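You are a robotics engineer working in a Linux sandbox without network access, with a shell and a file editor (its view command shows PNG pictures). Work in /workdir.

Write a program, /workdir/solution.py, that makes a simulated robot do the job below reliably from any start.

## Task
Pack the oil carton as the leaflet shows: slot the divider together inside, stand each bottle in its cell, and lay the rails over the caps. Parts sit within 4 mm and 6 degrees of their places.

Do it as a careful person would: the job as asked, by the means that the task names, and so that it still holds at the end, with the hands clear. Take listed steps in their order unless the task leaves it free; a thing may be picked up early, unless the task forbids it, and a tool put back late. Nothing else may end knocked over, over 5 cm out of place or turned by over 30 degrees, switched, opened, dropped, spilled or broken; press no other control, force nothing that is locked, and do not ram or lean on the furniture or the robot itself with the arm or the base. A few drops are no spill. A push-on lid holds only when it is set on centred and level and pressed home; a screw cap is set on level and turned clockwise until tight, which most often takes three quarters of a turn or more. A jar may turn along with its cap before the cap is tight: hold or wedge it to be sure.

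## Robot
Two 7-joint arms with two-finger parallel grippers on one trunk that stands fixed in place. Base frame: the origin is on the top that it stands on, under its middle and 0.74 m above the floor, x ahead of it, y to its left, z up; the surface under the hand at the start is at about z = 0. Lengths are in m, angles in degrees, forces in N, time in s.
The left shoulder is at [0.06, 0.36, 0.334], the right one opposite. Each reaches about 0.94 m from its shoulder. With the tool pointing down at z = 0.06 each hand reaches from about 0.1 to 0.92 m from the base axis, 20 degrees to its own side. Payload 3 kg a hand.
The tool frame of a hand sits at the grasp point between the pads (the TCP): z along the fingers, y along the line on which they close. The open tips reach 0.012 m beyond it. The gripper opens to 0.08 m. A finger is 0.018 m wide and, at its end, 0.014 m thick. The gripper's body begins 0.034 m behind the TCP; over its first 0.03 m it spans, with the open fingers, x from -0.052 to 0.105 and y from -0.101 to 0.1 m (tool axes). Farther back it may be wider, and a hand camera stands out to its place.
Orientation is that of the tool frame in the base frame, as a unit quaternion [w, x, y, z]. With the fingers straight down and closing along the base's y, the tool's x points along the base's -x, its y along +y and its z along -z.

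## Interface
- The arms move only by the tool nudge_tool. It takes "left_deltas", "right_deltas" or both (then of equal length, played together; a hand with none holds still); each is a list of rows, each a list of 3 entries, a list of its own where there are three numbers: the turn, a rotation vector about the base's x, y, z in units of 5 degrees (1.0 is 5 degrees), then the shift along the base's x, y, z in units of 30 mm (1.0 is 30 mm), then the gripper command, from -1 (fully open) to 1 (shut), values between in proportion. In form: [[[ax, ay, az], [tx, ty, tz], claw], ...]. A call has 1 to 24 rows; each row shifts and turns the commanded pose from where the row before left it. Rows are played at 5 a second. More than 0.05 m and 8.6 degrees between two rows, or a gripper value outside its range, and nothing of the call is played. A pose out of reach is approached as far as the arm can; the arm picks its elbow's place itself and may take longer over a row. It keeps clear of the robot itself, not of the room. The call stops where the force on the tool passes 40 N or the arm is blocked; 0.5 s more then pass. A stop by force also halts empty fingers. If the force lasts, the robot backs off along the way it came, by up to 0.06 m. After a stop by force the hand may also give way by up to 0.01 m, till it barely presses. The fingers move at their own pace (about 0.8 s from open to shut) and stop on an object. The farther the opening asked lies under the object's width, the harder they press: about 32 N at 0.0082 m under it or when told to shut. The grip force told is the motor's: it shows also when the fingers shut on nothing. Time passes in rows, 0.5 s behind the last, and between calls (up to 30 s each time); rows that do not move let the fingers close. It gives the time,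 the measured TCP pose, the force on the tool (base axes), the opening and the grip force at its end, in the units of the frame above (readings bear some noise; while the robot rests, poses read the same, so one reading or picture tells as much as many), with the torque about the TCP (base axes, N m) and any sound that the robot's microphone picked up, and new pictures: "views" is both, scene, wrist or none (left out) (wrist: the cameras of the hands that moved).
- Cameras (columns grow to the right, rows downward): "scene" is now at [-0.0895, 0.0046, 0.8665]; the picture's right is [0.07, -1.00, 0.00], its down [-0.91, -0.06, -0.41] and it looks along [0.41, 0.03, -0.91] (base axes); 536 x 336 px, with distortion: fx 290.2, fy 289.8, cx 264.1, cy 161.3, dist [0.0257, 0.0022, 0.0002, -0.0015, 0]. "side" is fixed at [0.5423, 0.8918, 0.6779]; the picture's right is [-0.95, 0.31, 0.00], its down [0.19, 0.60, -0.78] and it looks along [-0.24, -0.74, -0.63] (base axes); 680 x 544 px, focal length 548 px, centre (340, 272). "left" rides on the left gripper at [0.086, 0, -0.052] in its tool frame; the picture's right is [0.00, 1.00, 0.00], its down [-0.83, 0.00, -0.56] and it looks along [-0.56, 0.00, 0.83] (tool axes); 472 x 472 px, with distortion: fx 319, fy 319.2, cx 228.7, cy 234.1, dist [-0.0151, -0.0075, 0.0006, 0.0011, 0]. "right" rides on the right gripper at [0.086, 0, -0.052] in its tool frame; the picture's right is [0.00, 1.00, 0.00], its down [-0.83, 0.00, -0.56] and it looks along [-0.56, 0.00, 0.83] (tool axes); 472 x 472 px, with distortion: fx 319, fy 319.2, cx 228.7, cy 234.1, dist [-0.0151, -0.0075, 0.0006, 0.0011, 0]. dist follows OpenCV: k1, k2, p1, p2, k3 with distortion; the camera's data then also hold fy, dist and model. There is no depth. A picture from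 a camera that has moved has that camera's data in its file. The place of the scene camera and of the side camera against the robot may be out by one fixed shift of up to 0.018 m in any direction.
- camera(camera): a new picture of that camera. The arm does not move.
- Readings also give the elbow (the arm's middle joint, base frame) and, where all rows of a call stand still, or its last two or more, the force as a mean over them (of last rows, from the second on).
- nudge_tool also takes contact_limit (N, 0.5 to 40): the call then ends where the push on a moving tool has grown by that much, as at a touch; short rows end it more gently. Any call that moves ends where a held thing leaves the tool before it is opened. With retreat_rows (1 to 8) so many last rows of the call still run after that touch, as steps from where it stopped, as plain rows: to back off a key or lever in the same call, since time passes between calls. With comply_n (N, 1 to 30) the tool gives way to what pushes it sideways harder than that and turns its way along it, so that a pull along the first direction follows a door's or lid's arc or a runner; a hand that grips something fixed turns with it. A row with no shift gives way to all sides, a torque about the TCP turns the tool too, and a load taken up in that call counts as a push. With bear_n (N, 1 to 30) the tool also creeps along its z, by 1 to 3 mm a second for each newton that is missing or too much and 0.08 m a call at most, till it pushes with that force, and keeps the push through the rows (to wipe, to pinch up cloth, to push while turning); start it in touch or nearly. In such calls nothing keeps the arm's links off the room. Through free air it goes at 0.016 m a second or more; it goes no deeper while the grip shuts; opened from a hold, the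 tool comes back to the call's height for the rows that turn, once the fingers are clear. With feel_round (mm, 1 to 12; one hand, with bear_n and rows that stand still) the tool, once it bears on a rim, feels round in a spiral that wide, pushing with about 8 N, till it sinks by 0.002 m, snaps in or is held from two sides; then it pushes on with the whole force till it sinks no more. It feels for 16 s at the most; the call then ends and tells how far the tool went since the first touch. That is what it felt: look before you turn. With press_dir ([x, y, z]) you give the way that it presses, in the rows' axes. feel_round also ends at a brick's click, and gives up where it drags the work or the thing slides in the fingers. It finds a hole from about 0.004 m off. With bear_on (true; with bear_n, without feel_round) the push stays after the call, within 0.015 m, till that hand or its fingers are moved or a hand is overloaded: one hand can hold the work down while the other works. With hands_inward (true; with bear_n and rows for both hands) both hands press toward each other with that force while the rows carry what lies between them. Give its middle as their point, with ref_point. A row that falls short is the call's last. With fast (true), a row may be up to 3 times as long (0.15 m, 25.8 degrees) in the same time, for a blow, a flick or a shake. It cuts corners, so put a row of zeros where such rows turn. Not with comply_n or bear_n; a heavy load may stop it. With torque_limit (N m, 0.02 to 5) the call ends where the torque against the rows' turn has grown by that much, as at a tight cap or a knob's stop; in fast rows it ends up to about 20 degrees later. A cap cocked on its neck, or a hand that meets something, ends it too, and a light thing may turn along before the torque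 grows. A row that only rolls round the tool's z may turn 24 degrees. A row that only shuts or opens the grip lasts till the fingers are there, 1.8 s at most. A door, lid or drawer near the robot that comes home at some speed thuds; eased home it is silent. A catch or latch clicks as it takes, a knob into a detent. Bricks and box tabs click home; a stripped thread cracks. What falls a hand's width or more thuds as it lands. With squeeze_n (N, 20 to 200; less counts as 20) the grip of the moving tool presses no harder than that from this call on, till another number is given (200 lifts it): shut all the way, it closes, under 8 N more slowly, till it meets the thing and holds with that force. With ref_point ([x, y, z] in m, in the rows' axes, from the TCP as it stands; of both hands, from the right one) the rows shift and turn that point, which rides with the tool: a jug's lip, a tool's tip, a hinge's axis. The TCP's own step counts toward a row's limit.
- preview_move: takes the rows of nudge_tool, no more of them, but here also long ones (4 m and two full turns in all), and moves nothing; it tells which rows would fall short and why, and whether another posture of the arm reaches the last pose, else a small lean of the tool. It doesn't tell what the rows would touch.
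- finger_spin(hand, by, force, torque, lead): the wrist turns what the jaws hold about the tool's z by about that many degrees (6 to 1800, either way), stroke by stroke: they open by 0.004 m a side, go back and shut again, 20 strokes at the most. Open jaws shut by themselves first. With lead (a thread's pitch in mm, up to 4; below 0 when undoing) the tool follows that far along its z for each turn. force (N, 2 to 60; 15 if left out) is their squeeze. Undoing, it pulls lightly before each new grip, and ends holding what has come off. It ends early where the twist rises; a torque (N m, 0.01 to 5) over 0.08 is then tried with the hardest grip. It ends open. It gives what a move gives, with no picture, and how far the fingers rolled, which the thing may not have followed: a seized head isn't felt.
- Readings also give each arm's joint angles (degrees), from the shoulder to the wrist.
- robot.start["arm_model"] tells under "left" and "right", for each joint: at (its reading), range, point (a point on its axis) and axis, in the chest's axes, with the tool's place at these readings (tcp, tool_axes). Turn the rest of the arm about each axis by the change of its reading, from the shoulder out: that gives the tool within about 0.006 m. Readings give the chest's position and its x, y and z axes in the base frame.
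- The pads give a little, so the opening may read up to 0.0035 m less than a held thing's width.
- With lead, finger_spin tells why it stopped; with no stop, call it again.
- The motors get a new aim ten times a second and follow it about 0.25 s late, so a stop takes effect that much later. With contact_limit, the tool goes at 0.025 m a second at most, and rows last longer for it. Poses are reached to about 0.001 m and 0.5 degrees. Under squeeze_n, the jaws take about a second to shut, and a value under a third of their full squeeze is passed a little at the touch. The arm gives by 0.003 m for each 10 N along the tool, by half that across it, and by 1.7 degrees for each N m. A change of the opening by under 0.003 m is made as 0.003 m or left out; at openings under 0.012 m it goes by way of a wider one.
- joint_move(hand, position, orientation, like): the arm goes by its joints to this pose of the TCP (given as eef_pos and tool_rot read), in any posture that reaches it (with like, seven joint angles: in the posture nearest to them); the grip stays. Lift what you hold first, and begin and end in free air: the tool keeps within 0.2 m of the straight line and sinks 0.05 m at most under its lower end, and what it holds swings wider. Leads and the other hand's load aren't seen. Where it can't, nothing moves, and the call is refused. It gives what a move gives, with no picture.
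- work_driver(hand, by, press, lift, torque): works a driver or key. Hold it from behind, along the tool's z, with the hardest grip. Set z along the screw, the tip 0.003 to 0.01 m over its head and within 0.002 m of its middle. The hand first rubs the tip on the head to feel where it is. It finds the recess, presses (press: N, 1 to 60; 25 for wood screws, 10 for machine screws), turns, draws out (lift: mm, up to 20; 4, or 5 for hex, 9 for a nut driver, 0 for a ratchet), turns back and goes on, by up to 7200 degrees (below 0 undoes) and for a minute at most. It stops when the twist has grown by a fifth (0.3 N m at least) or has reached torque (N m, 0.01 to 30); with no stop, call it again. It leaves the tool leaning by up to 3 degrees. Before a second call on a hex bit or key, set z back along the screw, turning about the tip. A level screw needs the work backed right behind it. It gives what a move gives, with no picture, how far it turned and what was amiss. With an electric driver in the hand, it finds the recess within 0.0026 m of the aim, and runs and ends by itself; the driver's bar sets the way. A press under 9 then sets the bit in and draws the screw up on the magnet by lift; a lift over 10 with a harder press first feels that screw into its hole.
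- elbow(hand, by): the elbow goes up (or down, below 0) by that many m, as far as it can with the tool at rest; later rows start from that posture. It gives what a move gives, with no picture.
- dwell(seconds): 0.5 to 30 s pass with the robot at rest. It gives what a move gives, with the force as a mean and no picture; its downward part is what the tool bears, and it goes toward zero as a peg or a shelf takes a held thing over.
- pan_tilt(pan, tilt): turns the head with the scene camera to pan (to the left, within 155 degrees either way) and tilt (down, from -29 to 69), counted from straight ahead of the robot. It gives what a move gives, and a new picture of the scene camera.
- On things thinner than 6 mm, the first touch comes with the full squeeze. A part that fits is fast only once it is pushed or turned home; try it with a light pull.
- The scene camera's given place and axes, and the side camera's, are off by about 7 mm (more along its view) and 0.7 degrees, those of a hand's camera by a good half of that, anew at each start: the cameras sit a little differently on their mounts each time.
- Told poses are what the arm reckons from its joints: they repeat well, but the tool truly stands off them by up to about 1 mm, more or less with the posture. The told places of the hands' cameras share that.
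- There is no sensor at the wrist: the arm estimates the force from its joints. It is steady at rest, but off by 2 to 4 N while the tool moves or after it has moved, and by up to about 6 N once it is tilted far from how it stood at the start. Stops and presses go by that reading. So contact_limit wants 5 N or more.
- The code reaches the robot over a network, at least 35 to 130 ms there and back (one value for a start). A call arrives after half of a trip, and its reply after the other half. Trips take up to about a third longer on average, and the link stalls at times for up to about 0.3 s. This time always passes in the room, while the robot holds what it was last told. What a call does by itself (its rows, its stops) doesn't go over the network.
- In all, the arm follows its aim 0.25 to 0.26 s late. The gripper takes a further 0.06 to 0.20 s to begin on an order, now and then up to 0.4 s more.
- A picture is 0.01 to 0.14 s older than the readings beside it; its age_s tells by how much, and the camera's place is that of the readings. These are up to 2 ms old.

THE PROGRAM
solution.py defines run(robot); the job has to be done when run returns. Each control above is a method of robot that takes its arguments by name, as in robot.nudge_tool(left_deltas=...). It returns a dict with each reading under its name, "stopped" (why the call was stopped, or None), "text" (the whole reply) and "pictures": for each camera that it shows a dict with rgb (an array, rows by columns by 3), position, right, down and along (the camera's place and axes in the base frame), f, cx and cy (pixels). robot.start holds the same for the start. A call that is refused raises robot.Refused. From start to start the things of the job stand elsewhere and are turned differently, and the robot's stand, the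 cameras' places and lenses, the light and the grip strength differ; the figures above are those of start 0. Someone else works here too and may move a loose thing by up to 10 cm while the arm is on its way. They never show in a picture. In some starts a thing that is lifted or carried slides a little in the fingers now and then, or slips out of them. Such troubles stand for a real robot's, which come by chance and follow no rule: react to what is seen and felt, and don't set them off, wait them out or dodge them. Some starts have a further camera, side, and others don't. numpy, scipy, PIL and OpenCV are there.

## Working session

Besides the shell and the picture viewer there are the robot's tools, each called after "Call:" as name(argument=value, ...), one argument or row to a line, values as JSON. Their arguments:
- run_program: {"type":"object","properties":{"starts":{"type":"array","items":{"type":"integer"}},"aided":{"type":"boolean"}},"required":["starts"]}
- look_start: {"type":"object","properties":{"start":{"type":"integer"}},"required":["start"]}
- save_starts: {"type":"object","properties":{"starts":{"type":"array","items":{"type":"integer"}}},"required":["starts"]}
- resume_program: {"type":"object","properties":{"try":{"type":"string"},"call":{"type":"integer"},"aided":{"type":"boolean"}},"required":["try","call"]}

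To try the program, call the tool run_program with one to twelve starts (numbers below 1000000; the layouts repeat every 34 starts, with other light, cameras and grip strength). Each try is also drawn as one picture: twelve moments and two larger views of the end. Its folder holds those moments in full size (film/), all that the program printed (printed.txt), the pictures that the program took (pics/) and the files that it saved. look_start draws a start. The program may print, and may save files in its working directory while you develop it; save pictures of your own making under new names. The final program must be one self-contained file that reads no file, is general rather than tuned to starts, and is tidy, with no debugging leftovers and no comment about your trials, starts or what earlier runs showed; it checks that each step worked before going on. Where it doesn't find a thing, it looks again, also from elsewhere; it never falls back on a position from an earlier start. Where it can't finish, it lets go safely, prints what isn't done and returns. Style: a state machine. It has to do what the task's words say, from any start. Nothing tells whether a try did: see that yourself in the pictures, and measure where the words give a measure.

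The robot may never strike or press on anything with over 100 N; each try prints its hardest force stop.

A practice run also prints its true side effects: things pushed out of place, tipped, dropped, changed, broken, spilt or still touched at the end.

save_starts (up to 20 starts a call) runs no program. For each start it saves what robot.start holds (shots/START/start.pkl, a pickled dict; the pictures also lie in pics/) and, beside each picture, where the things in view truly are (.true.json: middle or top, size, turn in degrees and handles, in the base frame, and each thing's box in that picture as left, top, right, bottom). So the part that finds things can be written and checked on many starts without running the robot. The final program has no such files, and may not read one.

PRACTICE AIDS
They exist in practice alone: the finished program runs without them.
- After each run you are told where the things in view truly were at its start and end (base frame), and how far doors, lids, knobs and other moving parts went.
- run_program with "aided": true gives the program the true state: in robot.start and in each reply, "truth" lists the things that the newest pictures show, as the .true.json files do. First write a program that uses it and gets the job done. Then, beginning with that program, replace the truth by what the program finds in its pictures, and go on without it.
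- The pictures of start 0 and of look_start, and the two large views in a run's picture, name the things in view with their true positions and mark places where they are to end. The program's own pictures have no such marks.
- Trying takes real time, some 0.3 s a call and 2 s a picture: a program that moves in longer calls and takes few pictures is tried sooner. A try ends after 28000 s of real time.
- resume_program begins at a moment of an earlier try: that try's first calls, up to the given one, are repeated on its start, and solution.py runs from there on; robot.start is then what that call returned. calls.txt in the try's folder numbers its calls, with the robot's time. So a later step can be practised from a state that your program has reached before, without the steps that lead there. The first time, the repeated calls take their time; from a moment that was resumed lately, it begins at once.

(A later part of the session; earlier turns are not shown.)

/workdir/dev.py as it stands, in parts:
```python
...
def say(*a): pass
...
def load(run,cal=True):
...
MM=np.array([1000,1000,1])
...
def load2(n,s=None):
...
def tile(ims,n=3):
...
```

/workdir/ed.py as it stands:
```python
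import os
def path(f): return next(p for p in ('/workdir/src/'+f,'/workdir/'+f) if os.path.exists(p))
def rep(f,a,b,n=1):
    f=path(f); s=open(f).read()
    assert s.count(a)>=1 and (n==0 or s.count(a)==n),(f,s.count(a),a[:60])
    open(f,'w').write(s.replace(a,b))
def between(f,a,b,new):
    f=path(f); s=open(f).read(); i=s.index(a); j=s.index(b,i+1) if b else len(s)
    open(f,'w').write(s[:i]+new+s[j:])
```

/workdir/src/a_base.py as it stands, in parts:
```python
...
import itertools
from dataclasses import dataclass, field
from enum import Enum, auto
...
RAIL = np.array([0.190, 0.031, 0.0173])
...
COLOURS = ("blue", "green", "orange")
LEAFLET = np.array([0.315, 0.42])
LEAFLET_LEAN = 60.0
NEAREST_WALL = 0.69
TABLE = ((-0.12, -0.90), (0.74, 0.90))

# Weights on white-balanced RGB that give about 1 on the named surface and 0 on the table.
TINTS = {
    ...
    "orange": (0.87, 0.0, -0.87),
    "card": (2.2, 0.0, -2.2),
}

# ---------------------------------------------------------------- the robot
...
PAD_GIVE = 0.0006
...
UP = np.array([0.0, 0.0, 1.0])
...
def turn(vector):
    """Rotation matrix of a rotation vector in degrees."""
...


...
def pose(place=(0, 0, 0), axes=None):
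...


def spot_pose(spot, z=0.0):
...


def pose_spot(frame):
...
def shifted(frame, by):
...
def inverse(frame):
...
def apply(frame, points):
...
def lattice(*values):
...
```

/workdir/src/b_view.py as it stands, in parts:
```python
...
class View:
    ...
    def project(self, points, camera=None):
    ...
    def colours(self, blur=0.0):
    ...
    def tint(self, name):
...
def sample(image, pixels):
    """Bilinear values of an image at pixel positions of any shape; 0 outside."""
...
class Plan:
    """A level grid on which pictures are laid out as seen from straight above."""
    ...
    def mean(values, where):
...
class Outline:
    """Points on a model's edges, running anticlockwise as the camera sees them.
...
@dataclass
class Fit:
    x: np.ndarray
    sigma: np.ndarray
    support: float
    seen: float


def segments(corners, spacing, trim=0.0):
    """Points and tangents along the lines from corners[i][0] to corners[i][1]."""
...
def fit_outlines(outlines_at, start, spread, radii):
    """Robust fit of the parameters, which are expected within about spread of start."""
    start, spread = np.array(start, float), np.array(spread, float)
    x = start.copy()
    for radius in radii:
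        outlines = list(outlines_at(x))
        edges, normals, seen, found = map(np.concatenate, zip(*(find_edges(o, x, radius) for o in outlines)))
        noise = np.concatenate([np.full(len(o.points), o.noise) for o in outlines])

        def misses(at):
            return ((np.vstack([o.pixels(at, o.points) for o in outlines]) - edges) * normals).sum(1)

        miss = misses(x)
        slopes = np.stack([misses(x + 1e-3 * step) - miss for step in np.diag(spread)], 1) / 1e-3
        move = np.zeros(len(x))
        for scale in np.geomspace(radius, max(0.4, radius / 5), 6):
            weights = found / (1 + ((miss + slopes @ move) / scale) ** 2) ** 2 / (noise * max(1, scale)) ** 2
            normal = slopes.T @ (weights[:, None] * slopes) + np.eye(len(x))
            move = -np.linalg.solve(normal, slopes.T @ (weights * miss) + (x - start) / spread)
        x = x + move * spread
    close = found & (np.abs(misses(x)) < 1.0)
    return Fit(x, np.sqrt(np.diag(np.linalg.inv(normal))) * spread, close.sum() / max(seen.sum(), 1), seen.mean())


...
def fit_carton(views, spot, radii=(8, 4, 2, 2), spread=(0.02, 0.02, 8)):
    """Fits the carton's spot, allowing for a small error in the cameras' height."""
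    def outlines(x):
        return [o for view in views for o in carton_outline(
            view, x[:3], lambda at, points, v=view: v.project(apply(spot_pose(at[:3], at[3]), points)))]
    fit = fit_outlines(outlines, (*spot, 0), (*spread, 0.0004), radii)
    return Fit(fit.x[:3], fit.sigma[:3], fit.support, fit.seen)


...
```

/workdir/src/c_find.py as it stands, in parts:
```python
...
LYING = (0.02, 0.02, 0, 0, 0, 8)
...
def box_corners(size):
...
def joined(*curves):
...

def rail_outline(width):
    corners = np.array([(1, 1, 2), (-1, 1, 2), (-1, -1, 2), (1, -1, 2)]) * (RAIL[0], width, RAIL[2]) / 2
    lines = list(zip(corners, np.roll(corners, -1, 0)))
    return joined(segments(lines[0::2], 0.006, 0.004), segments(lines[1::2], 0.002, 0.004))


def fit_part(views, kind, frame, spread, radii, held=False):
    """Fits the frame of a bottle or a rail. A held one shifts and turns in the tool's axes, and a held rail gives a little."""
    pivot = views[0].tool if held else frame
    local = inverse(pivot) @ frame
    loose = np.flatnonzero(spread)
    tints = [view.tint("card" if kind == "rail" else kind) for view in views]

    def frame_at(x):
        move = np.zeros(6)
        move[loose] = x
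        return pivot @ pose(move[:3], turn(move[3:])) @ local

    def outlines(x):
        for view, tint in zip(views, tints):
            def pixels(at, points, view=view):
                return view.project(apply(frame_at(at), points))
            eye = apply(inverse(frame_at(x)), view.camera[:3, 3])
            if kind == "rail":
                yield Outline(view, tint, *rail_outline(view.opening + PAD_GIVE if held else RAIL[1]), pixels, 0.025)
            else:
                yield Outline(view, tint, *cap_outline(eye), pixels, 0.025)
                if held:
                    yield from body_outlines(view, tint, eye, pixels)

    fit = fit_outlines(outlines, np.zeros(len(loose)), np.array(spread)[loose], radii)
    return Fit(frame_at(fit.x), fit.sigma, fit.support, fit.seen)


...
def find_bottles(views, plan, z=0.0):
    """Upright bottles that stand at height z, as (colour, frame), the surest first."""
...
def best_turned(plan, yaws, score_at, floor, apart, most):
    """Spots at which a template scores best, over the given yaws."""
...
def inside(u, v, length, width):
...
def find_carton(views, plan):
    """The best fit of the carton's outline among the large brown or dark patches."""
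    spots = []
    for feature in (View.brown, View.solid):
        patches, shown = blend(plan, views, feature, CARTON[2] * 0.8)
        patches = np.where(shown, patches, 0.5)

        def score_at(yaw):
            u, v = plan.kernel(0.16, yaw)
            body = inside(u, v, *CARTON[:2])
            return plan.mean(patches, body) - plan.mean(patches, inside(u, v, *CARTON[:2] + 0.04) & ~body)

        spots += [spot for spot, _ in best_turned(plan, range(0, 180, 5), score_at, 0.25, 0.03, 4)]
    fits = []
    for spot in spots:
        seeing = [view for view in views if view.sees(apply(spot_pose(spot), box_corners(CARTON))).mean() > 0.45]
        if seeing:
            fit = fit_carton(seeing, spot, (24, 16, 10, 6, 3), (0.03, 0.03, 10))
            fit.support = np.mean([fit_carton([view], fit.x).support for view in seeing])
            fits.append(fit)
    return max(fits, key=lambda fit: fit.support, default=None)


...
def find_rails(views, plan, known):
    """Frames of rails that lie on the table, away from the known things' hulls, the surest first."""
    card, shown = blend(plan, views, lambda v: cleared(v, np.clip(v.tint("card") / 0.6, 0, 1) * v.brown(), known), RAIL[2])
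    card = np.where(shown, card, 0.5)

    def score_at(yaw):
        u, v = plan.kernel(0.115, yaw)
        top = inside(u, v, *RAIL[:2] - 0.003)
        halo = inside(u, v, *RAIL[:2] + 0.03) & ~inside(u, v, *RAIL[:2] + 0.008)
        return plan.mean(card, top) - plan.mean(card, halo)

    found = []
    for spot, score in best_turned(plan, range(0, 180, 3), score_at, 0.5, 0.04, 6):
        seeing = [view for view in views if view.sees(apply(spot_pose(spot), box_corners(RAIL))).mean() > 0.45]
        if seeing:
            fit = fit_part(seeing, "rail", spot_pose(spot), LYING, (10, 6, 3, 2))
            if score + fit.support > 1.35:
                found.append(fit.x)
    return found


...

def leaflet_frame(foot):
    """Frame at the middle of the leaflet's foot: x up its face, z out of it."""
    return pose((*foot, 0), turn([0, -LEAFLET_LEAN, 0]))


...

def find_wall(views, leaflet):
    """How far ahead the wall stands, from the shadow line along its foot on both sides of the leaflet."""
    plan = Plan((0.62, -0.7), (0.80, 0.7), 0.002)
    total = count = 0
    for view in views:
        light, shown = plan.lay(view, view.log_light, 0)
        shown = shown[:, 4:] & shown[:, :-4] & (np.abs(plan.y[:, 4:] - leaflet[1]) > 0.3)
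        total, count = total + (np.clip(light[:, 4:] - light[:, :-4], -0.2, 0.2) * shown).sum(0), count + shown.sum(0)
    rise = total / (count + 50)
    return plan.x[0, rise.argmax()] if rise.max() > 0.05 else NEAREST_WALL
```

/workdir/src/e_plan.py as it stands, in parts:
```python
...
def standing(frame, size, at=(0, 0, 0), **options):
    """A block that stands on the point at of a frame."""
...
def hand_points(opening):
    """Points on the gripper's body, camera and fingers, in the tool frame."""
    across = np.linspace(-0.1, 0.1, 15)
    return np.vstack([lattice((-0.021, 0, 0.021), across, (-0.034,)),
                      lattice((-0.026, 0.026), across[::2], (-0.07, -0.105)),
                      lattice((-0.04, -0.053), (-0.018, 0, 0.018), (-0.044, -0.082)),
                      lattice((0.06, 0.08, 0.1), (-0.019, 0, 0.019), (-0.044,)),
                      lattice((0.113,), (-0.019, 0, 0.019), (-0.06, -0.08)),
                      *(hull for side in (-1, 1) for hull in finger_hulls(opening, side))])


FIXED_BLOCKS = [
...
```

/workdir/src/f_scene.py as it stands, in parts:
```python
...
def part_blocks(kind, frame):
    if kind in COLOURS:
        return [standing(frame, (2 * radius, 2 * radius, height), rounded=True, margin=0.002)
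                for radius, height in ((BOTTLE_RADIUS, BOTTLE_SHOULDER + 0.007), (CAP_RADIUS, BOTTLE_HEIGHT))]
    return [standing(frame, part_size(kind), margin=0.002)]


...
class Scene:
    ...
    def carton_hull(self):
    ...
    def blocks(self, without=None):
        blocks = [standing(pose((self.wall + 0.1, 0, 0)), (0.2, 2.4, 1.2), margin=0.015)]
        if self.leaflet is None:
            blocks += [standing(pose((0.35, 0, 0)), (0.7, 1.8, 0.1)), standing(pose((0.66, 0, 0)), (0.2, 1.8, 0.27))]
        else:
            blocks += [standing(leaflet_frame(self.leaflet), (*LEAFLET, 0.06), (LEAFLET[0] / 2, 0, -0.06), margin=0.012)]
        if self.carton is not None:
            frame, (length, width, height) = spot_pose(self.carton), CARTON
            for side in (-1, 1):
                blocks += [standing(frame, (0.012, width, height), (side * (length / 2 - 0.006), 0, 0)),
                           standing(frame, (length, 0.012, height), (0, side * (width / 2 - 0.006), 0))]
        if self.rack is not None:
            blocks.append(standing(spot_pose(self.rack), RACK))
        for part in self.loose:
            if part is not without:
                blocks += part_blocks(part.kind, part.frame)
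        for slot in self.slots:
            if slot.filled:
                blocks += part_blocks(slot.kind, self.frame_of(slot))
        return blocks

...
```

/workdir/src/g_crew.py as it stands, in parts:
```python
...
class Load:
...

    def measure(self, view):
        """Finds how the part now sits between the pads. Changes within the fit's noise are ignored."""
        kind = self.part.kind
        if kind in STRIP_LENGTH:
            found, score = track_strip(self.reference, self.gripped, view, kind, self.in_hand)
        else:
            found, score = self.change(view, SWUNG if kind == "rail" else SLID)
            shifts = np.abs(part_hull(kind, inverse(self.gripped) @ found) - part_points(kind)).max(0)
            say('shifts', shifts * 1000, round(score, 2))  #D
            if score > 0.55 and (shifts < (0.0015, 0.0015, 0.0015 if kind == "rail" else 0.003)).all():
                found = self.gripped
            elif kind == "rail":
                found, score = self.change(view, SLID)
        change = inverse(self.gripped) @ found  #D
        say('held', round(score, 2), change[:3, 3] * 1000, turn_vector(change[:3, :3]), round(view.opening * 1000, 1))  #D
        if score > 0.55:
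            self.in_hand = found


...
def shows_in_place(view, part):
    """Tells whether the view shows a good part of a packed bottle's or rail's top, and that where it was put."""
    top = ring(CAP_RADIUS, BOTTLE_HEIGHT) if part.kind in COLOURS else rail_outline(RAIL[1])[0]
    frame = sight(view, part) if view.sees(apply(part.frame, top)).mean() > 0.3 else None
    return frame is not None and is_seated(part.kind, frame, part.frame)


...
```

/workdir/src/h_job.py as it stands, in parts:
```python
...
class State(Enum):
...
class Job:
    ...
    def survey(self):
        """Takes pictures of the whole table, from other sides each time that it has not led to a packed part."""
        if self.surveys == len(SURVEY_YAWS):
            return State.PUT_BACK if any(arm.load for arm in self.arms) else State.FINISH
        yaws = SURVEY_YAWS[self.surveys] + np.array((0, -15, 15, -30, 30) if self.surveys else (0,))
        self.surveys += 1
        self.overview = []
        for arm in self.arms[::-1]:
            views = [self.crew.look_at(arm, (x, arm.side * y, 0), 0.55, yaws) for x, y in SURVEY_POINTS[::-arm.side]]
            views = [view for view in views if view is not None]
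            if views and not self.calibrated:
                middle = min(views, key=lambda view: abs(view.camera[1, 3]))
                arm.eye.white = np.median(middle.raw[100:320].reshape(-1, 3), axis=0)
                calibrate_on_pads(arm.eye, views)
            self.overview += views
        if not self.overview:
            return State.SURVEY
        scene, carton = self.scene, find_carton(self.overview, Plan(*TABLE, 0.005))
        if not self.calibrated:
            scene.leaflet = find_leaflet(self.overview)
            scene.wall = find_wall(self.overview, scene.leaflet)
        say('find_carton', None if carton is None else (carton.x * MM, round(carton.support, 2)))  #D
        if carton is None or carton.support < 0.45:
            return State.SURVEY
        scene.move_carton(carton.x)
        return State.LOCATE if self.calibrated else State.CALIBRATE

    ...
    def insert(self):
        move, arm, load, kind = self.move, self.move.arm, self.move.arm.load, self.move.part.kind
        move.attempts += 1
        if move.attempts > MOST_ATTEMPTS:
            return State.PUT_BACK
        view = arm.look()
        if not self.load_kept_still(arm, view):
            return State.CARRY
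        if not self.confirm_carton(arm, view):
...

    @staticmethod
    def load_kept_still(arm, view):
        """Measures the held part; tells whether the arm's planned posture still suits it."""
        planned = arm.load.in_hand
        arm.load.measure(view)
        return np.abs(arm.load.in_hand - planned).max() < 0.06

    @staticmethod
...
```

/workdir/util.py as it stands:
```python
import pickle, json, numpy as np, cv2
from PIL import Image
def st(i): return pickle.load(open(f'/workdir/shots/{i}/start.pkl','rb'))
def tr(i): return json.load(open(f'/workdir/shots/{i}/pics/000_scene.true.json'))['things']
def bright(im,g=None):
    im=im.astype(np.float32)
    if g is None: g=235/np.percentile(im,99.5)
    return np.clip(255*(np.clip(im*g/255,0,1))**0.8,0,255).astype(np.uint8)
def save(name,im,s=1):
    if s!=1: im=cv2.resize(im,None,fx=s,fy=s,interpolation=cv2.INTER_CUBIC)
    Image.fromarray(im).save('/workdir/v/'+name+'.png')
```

View /workdir/v/a.png

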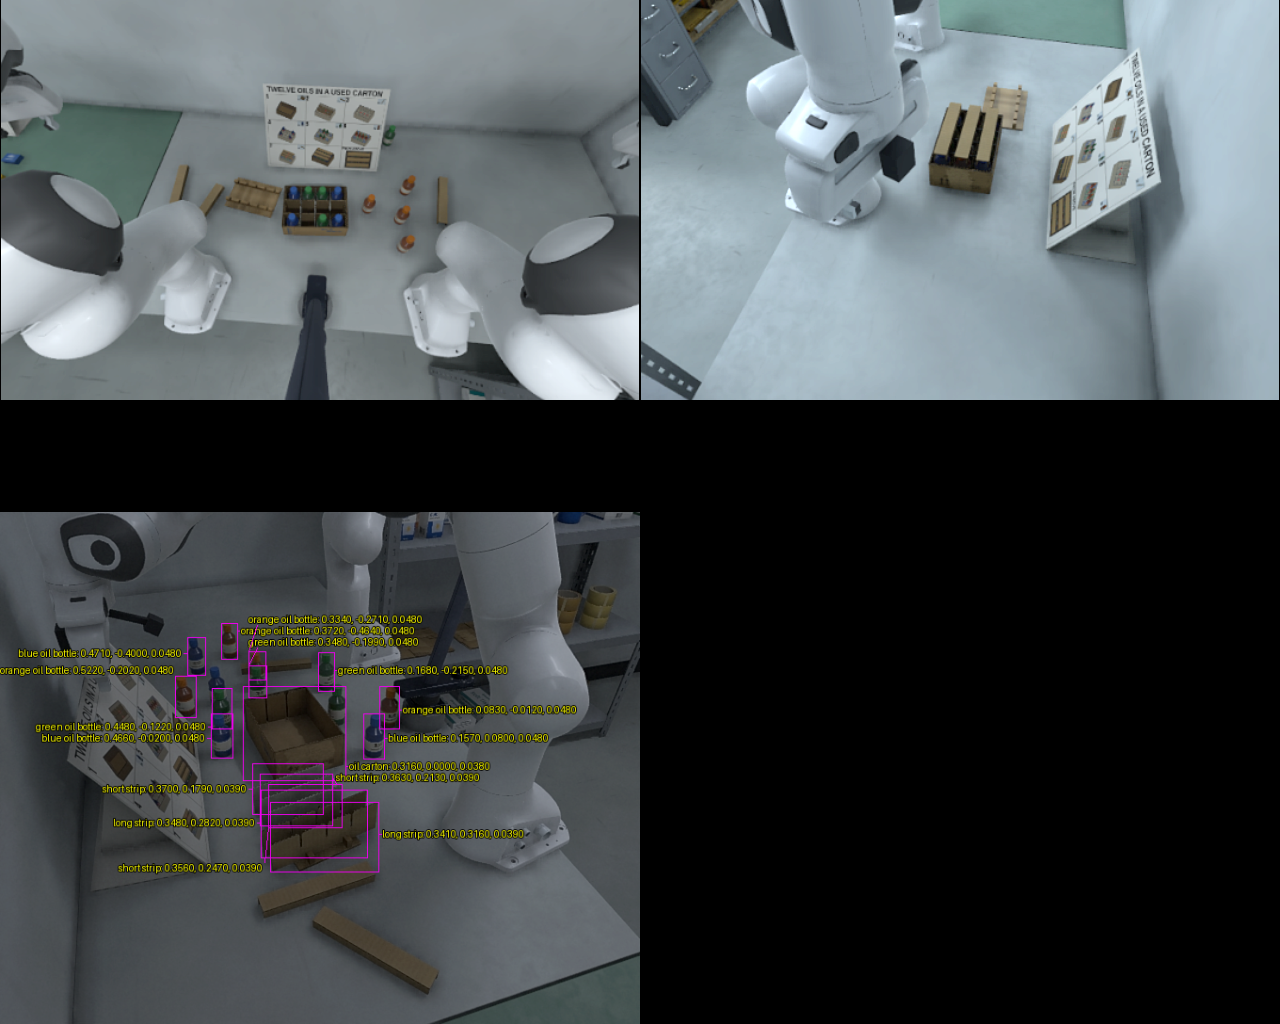

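```bash
cd /workdir && export OMP_NUM_THREADS=1 && cat > t10.py <<'E'
from dev import *
import time
def frame_of(x,lean=60): return spot_pose(x[:3])@pose((0,0,0),turn([0,-lean,0]))
def coarse(views):
    plan = Plan((0.42, -0.45), (0.62, 0.45), 0.008)
    feet = np.stack([plan.x, plan.y, 0 * plan.x], -1)[..., None, :]
    brown=[cv2.blur(view.brown(), (15, 15)) for view in views]
    def brownness(yaw, places):
        points = feet + apply(frame_of((0, 0, yaw)), [(u, y, 0) for u, y in places])
        total = count = 0
        for view,im in zip(views,brown):
            pixels = view.project(points)
            shown = sample(view.free, pixels)
            total, count = total + (sample(im, pixels) * shown).sum(-1), count + shown.sum(-1)
        return total / (count + 2)
    rows, columns = (0.052, 0.137, 0.22), (-0.135, 0, 0.135)
    gaps = list(itertools.product(rows, (-0.2, -0.068, 0.068, 0.2))) + list(itertools.product((0.005, 0.1), columns))
    return best_turned(plan,range(-20,21,4),lambda yaw:brownness(yaw,itertools.product(rows, columns)) - brownness(yaw,gaps),0.05,0.06,4)
def fit(views,spot,free):
    ims=[v.colours(0.8)@np.float32((2.5,0,-2)) for v in views]
    c=np.array([(1,1,0),(0,1,0),(0,-1,0),(1,-1,0)])*(0.315,0.21,0); pts,tan=segments(list(zip(c,np.roll(c,-1,0))),0.012,0.01)
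    def outl(x):
        for v,im in zip(views,ims): yield Outline(v,im,pts,tan,lambda at,p,v=v:v.project(apply(shifted(frame_of(at,at[3]),at[6]*UP),p*(at[4],at[5],1))),0.015)
    return fit_outlines(outl,(*spot,60,1,1,0),(0.03,0.03,6)+((3,0.05,0.05,0.004) if free else (1e-3,1e-5,1e-5,1e-5)),(14,8,4,3,2))
for r in (12,13):
  for run in sorted(glob.glob('runs/%03d_start*'%r)):
    s=int(run.split('start')[1]); V,D=load2(r,s); vs=[V[i] for i in range(6)]; t=time.time()
    c=coarse(vs); fs=[fit(vs,sp,0) for sp,_ in c]; b=max(fs,key=lambda f:f.support); g=fit(vs,b.x[:3],1)
    print(s,D['keep']['scene'][0]['leaflet'],b.x[:3]*MM,[(round(float(k[1]),2),round(float(f.support),2)) for k,f in zip(c,fs)],(g.x[3:]*(1,315,420,1000)).round(1),round(g.support,2),round(time.time()-t,1))
E
python t10.py
```

```text
103 [0.53 0.07] [527.12  70.    -0.02] [(0.69, 0.93), (0.52, 0.58), (0.45, 0.57), (0.32, 0.4)] [ 60.  315.  421.4   2.9] 0.97 1.0
108 [0.53 0.02] [534.63  22.19  -0.52] [(0.63, 0.75), (0.48, 0.6), (0.44, 0.59), (0.35, 0.23)] [ 60.4 315.  420.3   5.1] 0.93 0.8
110 [0.51 0.02] [502.07   8.24   3.86] [(0.51, 0.84), (0.43, 0.33), (0.38, 0.66), (0.28, 0.28)] [ 60.3 315.  421.    4.7] 1.0 0.8
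113 [0.49 0.15] [485.55 155.33  -0.21] [(0.57, 0.7), (0.42, 0.4), (0.36, 0.42), (0.29, 0.19)] [ 59.7 315.  420.3   4.3] 0.95 0.8
115 [0.47 0.21] [463.05 213.87  -0.27] [(0.58, 0.6), (0.37, 0.3), (0.34, 0.5), (0.25, 0.26)] [ 59.9 301.7 420.9   4.7] 1.0 0.8
116 [0.47 0.14] [469.77 142.52   1.26] [(0.55, 0.72), (0.41, 0.47), (0.33, 0.47), (0.3, 0.22)] [ 59.8 315.  419.4   6. ] 0.99 0.8
117 [0.49 0.12] [487.48 127.88   0.44] [(0.55, 0.73), (0.41, 0.5), (0.33, 0.2), (0.32, 0.44)] [ 60.  315.  419.9   5.2] 0.98 0.8
118 [0.51 0.03] [502.03 155.72   3.39] [(0.7, 0.55), (0.64, 0.78), (0.48, 0.25), (0.39, 0.42)] [ 59.7 315.  420.8   5.7] 0.95 0.8
119 [0.54 0.06] [539.33  58.24   0.04] [(0.73, 0.87), (0.54, 0.58), (0.5, 0.56), (0.39, 0.34)] [ 59.8 315.  420.    5.3] 0.99 0.8
120 [0.52 0.08] [519.3   70.72   5.9 ] [(0.73, 0.68), (0.49, 0.41), (0.48, 0.52), (0.33, 0.2)] [ 59.8 315.  420.9   6. ] 1.0 0.8
121 [0.54 0.05] [537.62  47.77   0.02] [(0.68, 0.82), (0.54, 0.67), (0.47, 0.53), (0.34, 0.34)] [ 59.9 315.  419.7   5.1] 0.98 0.8
122 [0.49 0.14] [490.51 139.72   0.24] [(0.56, 0.75), (0.42, 0.49), (0.39, 0.43), (0.34, 0.2)] [ 59.6 315.  421.1   4.8] 0.99 0.8
123 [0.54 0.  ] [534.79   5.33  -1.02] [(0.64, 0.75), (0.46, 0.58), (0.44, 0.58), (0.27, 0.13)] [ 59.4 315.  420.4   6.3] 0.95 0.9
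124 [0.51 0.13] [514.38 131.35   0.49] [(0.63, 0.82), (0.49, 0.54), (0.37, 0.47), (0.37, 0.22)] [ 60.  315.  421.8   2.9] 0.95 0.7
125 [0.5  0.01] [497.56  10.71   1.36] [(0.55, 0.74), (0.48, 0.64), (0.41, 0.52), (0.3, 0.16)] [ 60.2 315.  418.9   4.3] 0.98 0.8
126 [0.53 0.05] [529.25  46.03  -1.67] [(0.69, 0.8), (0.48, 0.64), (0.45, 0.54), (0.3, 0.22)] [ 60.  315.  419.1   4.4] 0.97 0.8
127 [0.52 0.07] [525.89  70.55  -0.26] [(0.7, 0.73), (0.45, 0.49), (0.42, 0.49), (0.27, 0.18)] [ 59.9 315.  421.2   5. ] 0.72 0.7
128 [0.54 0.06] [538.14  57.54  -0.33] [(0.69, 0.71), (0.49, 0.46), (0.46, 0.52), (0.32, 0.21)] [ 59.5 315.  421.8   4. ] 0.87 0.7
129 [0.46 0.12] [458.91 120.47   0.92] [(0.54, 0.73), (0.36, 0.24), (0.33, 0.4), (0.27, 0.3)] [ 60.1 302.4 420.4   4.2] 0.99 0.8
130 [ 0.52 -0.16] [ 511.24 -156.17   -1.84] [(0.58, 0.74), (0.48, 0.47), (0.43, 0.51), (0.29, 0.16)] [ 60.  315.  420.8   5.5] 0.99 0.7
131 [0.48 0.17] [480.36 173.86   2.22] [(0.58, 0.7), (0.42, 0.44), (0.41, 0.51), (0.28, 0.24)] [ 59.7 315.  421.1   5.3] 0.99 0.8
132 [ 0.52 -0.06] [ 501.56 -198.48   -7.18] [(0.58, 0.79), (0.43, 0.55), (0.42, 0.55), (0.29, 0.34)] [ 60.2 315.  420.7   4.3] 0.99 0.8
133 [0.54 0.03] [534.85  22.61  -2.05] [(0.63, 0.93), (0.47, 0.66), (0.46, 0.62), (0.42, 0.16)] [ 59.8 315.  421.2   4.5] 1.0 0.8
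134 [0.53 0.05] [531.92  47.93   2.33] [(0.69, 0.84), (0.51, 0.52), (0.51, 0.52), (0.37, 0.2)] [ 60.3 315.  421.    2.1] 0.85 0.8
```

```bash
cd /workdir && cat > p.py <<'E'
from ed import *
rep('a_base.py','''LEAFLET = np.array([0.315, 0.42])
LEAFLET_LEAN = 60.0
''','''LEAFLET = np.array([0.302, 0.42])
LEAFLET_LEAN, LEAFLET_FOOT = 60.0, 0.0047
''')
rep('a_base.py','TABLE = ((-0.12, -0.90), (0.74, 0.90))','TABLE = ((-0.12, -0.86), (0.74, 0.80))')
rep('a_base.py','''    "card": (2.2, 0.0, -2.2),
''','''    "card": (2.2, 0.0, -2.2),
    "paper": (2.5, 0.0, -2.0),
''')
rep('a_base.py','# Weights on white-balanced RGB that give about 1 on the named surface and 0 on the table.','# Weights on white-balanced RGB that make the named surface stand out from the table.')
between('c_find.py','def leaflet_frame(','def find_wall','''def leaflet_frame(spot):
    """Frame at the middle of the leaflet's foot: x up its face, z out of it."""
    return spot_pose(spot, LEAFLET_FOOT) @ pose(axes=turn([0, -LEAFLET_LEAN, 0]))


def find_leaflet(views):
    """Fit of the spot of the leaflet's foot: roughly by its three by three brown drawings, then by its outline."""
    plan = Plan((0.40, -0.45), (0.62, 0.45), 0.008)
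    feet = np.stack([plan.x, plan.y, 0 * plan.x], -1)[..., None, :]
    browns = [cv2.blur(view.brown(), (15, 15)) for view in views]
    rows, columns = (0.047, 0.132, 0.215), (-0.135, 0, 0.135)
    gaps = list(itertools.product(rows, (-0.2, -0.068, 0.068, 0.2))) + list(itertools.product((0.002, 0.095), columns))

    def brownness(yaw, places):
        points = feet + apply(leaflet_frame((0, 0, yaw)), [(u, y, 0) for u, y in places])
        total = count = 0
        for view, brown in zip(views, browns):
            pixels = view.project(points)
            shown = sample(view.free, pixels)
            total, count = total + (sample(brown, pixels) * shown).sum(-1), count + shown.sum(-1)
        return total / (count + 2)

    def score_at(yaw):
        return brownness(yaw, itertools.product(rows, columns)) - brownness(yaw, gaps)

    corners = np.array([(1, 0.5, 0), (0, 0.5, 0), (0, -0.5, 0), (1, -0.5, 0)]) * (*LEAFLET, 0)
    edges = segments(list(zip(corners, np.roll(corners, -1, 0))), 0.012, 0.01)
    outlines = [Outline(view, view.tint("paper"), *edges, lambda at, points, v=view: v.project(apply(leaflet_frame(at), points)), 0.015)
                for view in views]
    fits = [fit_outlines(lambda _: outlines, spot, (0.03, 0.03, 6), (14, 8, 4, 3, 2))
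            for spot, _ in best_turned(plan, range(-20, 21, 4), score_at, -1, 0.06, 4)]
    return max(fits, key=lambda fit: fit.support)


''')
rep('f_scene.py','''            blocks += [standing(leaflet_frame(self.leaflet), (*LEAFLET, 0.06), (LEAFLET[0] / 2, 0, -0.06), margin=0.012)]
''','''            blocks += [standing(leaflet_frame(self.leaflet), (LEAFLET[0], width, depth), (LEAFLET[0] / 2, 0, -depth), margin=0.007)
                       for width, depth in ((LEAFLET[1], 0.01), (LEAFLET[1] - 0.06, 0.12))]
''')
between('h_job.py','''        if not self.calibrated:
            scene.leaflet =''','''        say('find_carton''','''        if scene.leaflet is None:
            leaflet = find_leaflet(self.overview)
            say('leaflet', leaflet.x * MM, round(leaflet.support, 2))  #D
            if leaflet.support < 0.72 - 0.05 * self.surveys:
                return State.SURVEY
            scene.leaflet, scene.wall = leaflet.x, find_wall(self.overview, leaflet.x)
''')
between('e_plan.py','''    return np.vstack([lattice((-0.021, 0, 0.021)''','''                      *(hull for side''','''    return np.vstack([lattice((-0.021, 0, 0.021), across, (-0.034,)),
                      lattice((-0.023,), across, (-0.047, -0.06)),
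                      lattice((-0.026, 0.026), across[::2], (-0.073, -0.105)),
                      lattice((-0.031, -0.042), (-0.018, -0.006, 0.006, 0.018), (-0.044,)),
                      lattice((-0.053,), (-0.018, -0.006, 0.006, 0.018), (-0.044, -0.056, -0.069, -0.082)),
                      lattice((0.04, 0.055, 0.07, 0.085, 0.1), (-0.019, 0, 0.019), (-0.044,)),
                      lattice((0.113,), (-0.019, 0, 0.019), (-0.06, -0.08)),
''')
rep('f_scene.py','''rounded=True, margin=0.002)
                for radius''','''rounded=True, margin=0.004)
                for radius''')
# rails: no duplicates, ends checked
rep('c_find.py','''        if seeing:
            fit = fit_part(seeing, "rail"''','''        if seeing and not any(inside(*apply(inverse(frame), (*spot[:2], 0))[:2], *RAIL[:2] + 0.01) for frame in found):
            fit = fit_part(seeing, "rail"''')
rep('c_find.py','0.5, 0.04, 6):','0.5, 0.04, 12):')
between('c_find.py','def rail_outline','def fit_part','''def rail_edges(width):
    """The four edges of a rail's top, each as points and tangents."""
    corners = np.array([(1, 1, 2), (-1, 1, 2), (-1, -1, 2), (1, -1, 2)]) * (RAIL[0], width, RAIL[2]) / 2
    return [segments([line], spacing, 0.004) for line, spacing in zip(zip(corners, np.roll(corners, -1, 0)), (0.006, 0.002) * 2)]


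''')
rep('c_find.py','''                yield Outline(view, tint, *rail_outline(view.opening + PAD_GIVE if held else RAIL[1]), pixels, 0.025)
''','''                for edge in rail_edges(view.opening + PAD_GIVE if held else RAIL[1]):
                    yield Outline(view, tint, *edge, pixels, 0.025)
''')
rep('c_find.py','return Fit(frame_at(fit.x), fit.sigma, fit.support, fit.seen)','return replace(fit, x=frame_at(fit.x))')
rep('a_base.py','import dataclass, field','import dataclass, field, replace')
rep('g_crew.py','rail_outline(RAIL[1])[0]','joined(*rail_edges(RAIL[1]))[0]')
rep('b_view.py','''class Fit:
    x: np.ndarray
    sigma: np.ndarray
    support: float
    seen: float
''','''class Fit:
    """support is the share of the seen points that lie on an edge; shares gives it for each outline, 1 if hardly seen."""
    x: np.ndarray
    sigma: np.ndarray
    support: float
    seen: float
    shares: list
''')
rep('b_view.py','''    return Fit(x, np.sqrt(np.diag(np.linalg.inv(normal))) * spread, close.sum() / max(seen.sum(), 1), seen.mean())
''','''    owner = np.repeat(range(len(outlines)), [len(o.points) for o in outlines])
    shares = [close[mine].sum() / mine.sum() if mine.sum() > 5 else 1.0 for mine in (seen & (owner == i) for i in range(len(outlines)))]
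    return Fit(x, np.sqrt(np.diag(np.linalg.inv(normal))) * spread, close.sum() / max(seen.sum(), 1), seen.mean(), shares)
''')
rep('b_view.py','return Fit(fit.x[:3], fit.sigma[:3], fit.support, fit.seen)','return replace(fit, x=fit.x[:3], sigma=fit.sigma[:3])')
# in-hand noise
rep('g_crew.py','''    def measure(self, view):
        """Finds how the part now sits between the pads. Changes within the fit's noise are ignored."""
        kind = self.part.kind
''','''    def measure(self, view, keen=False):
        """Finds how the part now sits between the pads. Changes within the fit's noise are ignored, fewer if keen."""
        kind = self.part.kind
''')
rep('g_crew.py','''            if score > 0.55 and (shifts < (0.0015, 0.0015, 0.0015 if kind == "rail" else 0.003)).all():
''','''            if score > 0.55 and shifts.max() < (0.0015 if keen or kind == "rail" else 0.0042):
''')
rep('h_job.py','''    @staticmethod
    def load_kept_still(arm, view):''','''    def load_kept_still(self, view):''')
rep('h_job.py','''        planned = arm.load.in_hand
        arm.load.measure(view)
        return np.abs(arm.load.in_hand - planned).max() < 0.06
''','''        load = self.move.arm.load
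        planned = load.in_hand
        load.measure(view, keen=self.move.attempts in (2, 4))
        return np.abs(load.in_hand - planned).max() < 0.06
''')
rep('h_job.py','self.load_kept_still(arm, ','self.load_kept_still(',2)
E
python p.py && cat > t11.py <<'E'
from dev import *
for r in (12,13):
  for run in sorted(glob.glob('runs/%03d_start*'%r)):
    s=int(run.split('start')[1]); V,D=load2(r,s); M=D['views']; o=[]
    vs=[V[i] for i in range(6)]; lf=find_leaflet(vs); sc=Scene(); sc.carton=D['keep']['scene'][0]['carton']
    print(s,round(lf.support,2),len(find_rails(vs,Plan(*TABLE,0.003),[sc.carton_hull()])),len(find_bottles(vs,Plan(*TABLE,0.002))),end=' ')
    for i,m in enumerate(M):
        if m['state']=='VERIFY' and m['kind']=='rail' and M[i-1]['state']=='INSERT' or m['state']=='INSPECT' and m['filled'][-1]:
            sc=Scene(); sc.carton=m['carton']
            for sl in sc.slots[-3:] if m['state']=='INSPECT' else [sc.slots[m['slot']]]:
                f=max((fit_part([V[i]],'rail',sc.frame_of(sl),LYING,rad) for rad in ((4,2,2),(14,8,4,2,2))),key=lambda f:f.support)
                e=pose_spot(inverse(sc.frame_of(sl))@f.x)*MM
                o.append(m['state'][0]+''.join(str(min(9,int(x*10))) for x in f.shares)+'(%.0f,%.0f)'%(e[0],e[1]))
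    print(' '.join(o))
E
OMP_NUM_THREADS=1 python t11.py
```

```text
103 0.89 3 12 V9999(1,-0) V0999(-1,-1) V9919(0,1) I9999(1,-0) I8969(-1,-0) I8979(-1,0)
108 0.94 3 12 V9999(-0,1) V9999(1,0) V9909(0,-0) I9999(-0,-1) I9999(1,0) I9909(1,-0)
110 1.0 3 12 V8999(-0,0) V9999(-1,-0) V9999(0,0) I9998(-0,-1) I9999(-1,-0) I9998(-0,-0)
113 0.93 3 12 V9999(-1,-0) V9999(-1,1)
115 1.0 3 12 V9999(1,0) V7082(-1,0)
116 1.0 3 12 V9999(-1,-0) V9999(0,-0) V4959(0,0)
117 0.97 3 12 V9999(0,-0) V9999(0,-1)
118 0.98 3 12 V9999(-1,0) V9999(1,-0) V9999(0,-0) I9999(-1,-1) I9999(0,-0) I9999(0,-0)
119 0.99 3 12 V9999(0,0) V9999(-1,-0) V9999(-0,-0) I9999(0,0) I9999(-1,-0) I9939(-0,-1)
120 1.0 3 12 V9999(1,0) V9999(-0,0) V9999(-1,-0) I9999(1,0) I9999(0,0) I9999(-1,-0)
121 0.99 3 12 V9999(-0,-0) V9999(0,0) V9999(1,-0) I9999(-0,-0) I9999(-0,-0) I9999(0,-0)
122 0.93 3 12 V0993(-1,1) V9999(-1,0) V9999(0,1) I9999(-0,0) I9999(-1,-0) I9999(0,1)
123 0.97 3 12 V9999(0,-0) V9999(0,1) V9999(0,-0) I9999(0,-1) I9999(-0,1) I9999(-0,0)
124 0.92 3 12 V9999(-1,-0) V9999(0,-0) V9999(1,2) I9999(-2,-1) I9999(0,-0) I9999(-0,1)
125 0.95 3 12 
126 0.98 3 12 V9999(1,1) V8285(1,1) V5988(-0,0) I9999(1,0) I8970(-1,0) I8999(0,0)
127 0.69 3 12 V9990(-0,-0) V5075(-2,0) V9999(1,1) I4999(0,-1) I5961(0,-0) I7989(0,1)
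128 0.75 3 12 
129 0.99 3 12 V9999(-0,-0) V9999(0,0) V9899(-0,1) I9999(-0,0) I9999(0,0) I9999(0,1)
130 0.96 3 12 
131 0.96 3 12 V9999(-0,-0) V9999(-0,1) V9998(-1,1) I9999(-1,-1) I9999(-1,0) I9999(-1,0)
132 0.98 3 12 V9899(0,0) V5959(-0,-0) V9999(0,1) I9999(0,-1) I0999(-0,0) I9999(1,1)
133 1.0 3 12 V5949(-0,-0) V9999(1,-0) V1999(0,0) I7999(-0,-0) I9999(-0,-1) I9999(-0,-0)
134 0.85 3 12 V5989(-1,0) V2999(-0,-1) V9959(-0,0) I9999(-0,-0) I2999(-0,-1) I9999(-0,0)
```

```bash
cd /workdir && export OMP_NUM_THREADS=1 && cat > t12.py <<'E'
from dev import *
ims=[]
for r,s,state,k in ((13,126,'INSPECT',-1),(13,127,'INSPECT',-1),(13,126,'VERIFY',-2),(13,127,'VERIFY',-3),(12,122,'VERIFY',-3),(13,134,'INSPECT',-1)):
    V,D=load2(r,s); M=D['views']; i=[i for i,m in enumerate(M) if m['state']==state and (state!='VERIFY' or M[i-1]['state']=='INSERT')][k]; v=V[i]; sc=Scene(); sc.carton=M[i]['carton']
    im=bright(v.raw).copy()
    for sl in sc.slots[-3:]:
        for p in v.project(apply(sc.frame_of(sl),box_corners(RAIL)[1::2])): cv2.circle(im,tuple(np.int32(p.round())),2,(255,0,0),-1)
    cv2.putText(im,'%d %d'%(s,i),(5,20),0,0.7,(255,255,0),2); ims.append(im)
save('a',tile(ims,3))
E
python t12.py
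```

```text
(no output)
```

View /workdir/v/a.png

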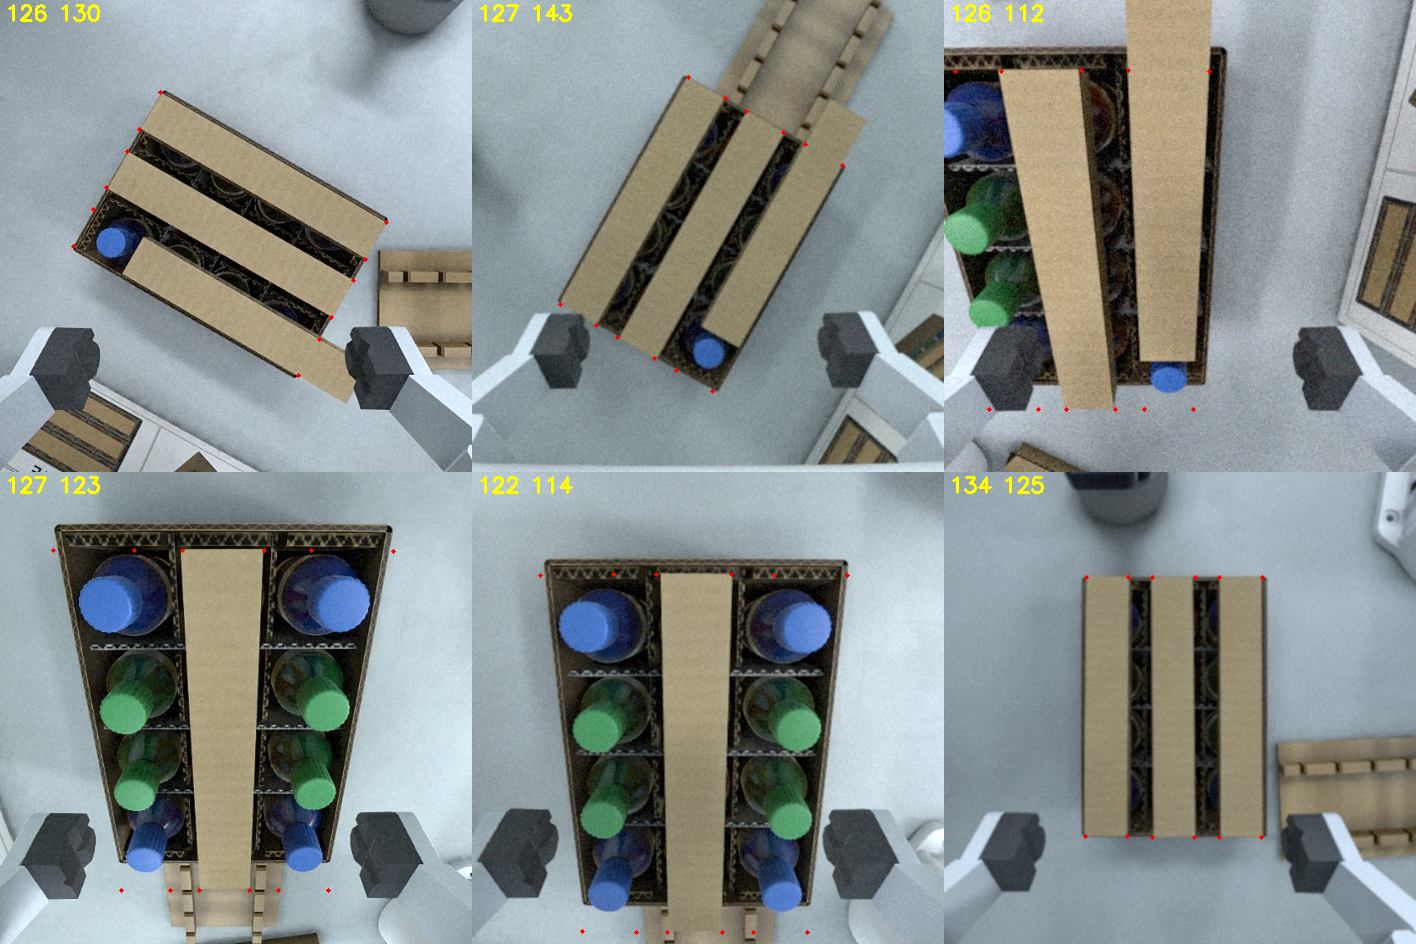

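```bash
cd /workdir && export OMP_NUM_THREADS=1 && cat > t13.py <<'E'
from dev import *
import dev
cases=[]
for r in (12,13):
  for run in sorted(glob.glob('runs/%03d_start*'%r))[::2]:
    s=int(run.split('start')[1]); V,D=load2(r,s); M=D['views']
    for i,m in enumerate(M):
        if m['state']=='VERIFY' and m['kind']=='rail' and M[i-1]['state']=='INSERT' or m['state']=='INSPECT' and m['filled'][-1]:
            sc=Scene(); sc.carton=m['carton']; v=V[i]
            for sl in sc.slots[-3:] if m['state']=='INSPECT' else [sc.slots[m['slot']]]: cases.append((m['state'][0],v,sc.frame_of(sl)))
        if m['state']=='APPROACH' and m['kind']=='rail' and M[i+1]['state']=='APPROACH' and M[i+2]['state']=='GRASP' and M[i+3]['in_hand'] is not None:
            f=M[i+2]['tool']@M[i+3]['in_hand']; cases+=[('A',V[i],f),('C',V[i+1],f)]
for w in (0.029,0.0295,0.030,0.0305,0.031,0.0315):
    RAIL[1]=w; R={}
    for k,v,f in cases: R.setdefault(k,[]).append(max(fit_part([v],'rail',f,LYING,rad).support for rad in ((4,2,2),(14,8,4,2,2))))
    print(w,{k:(round(float(np.mean(x)),2),round(float(np.percentile(x,10)),2)) for k,x in R.items()})
E
python t13.py
```

```text
0.029 {'A': (0.62, 0.56), 'C': (0.58, 0.45), 'V': (0.61, 0.59), 'I': (0.65, 0.63)}
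0.0295 {'A': (0.65, 0.61), 'C': (0.59, 0.53), 'V': (0.64, 0.58), 'I': (0.69, 0.64)}
0.03 {'A': (0.73, 0.64), 'C': (0.62, 0.5), 'V': (0.7, 0.61), 'I': (0.76, 0.66)}
0.0305 {'A': (0.94, 0.82), 'C': (0.66, 0.57), 'V': (0.84, 0.62), 'I': (0.88, 0.66)}
0.031 {'A': (0.97, 0.97), 'C': (0.93, 0.8), 'V': (0.91, 0.66), 'I': (0.94, 0.82)}
0.0315 {'A': (0.96, 0.83), 'C': (0.92, 0.64), 'V': (0.86, 0.67), 'I': (0.94, 0.72)}
```

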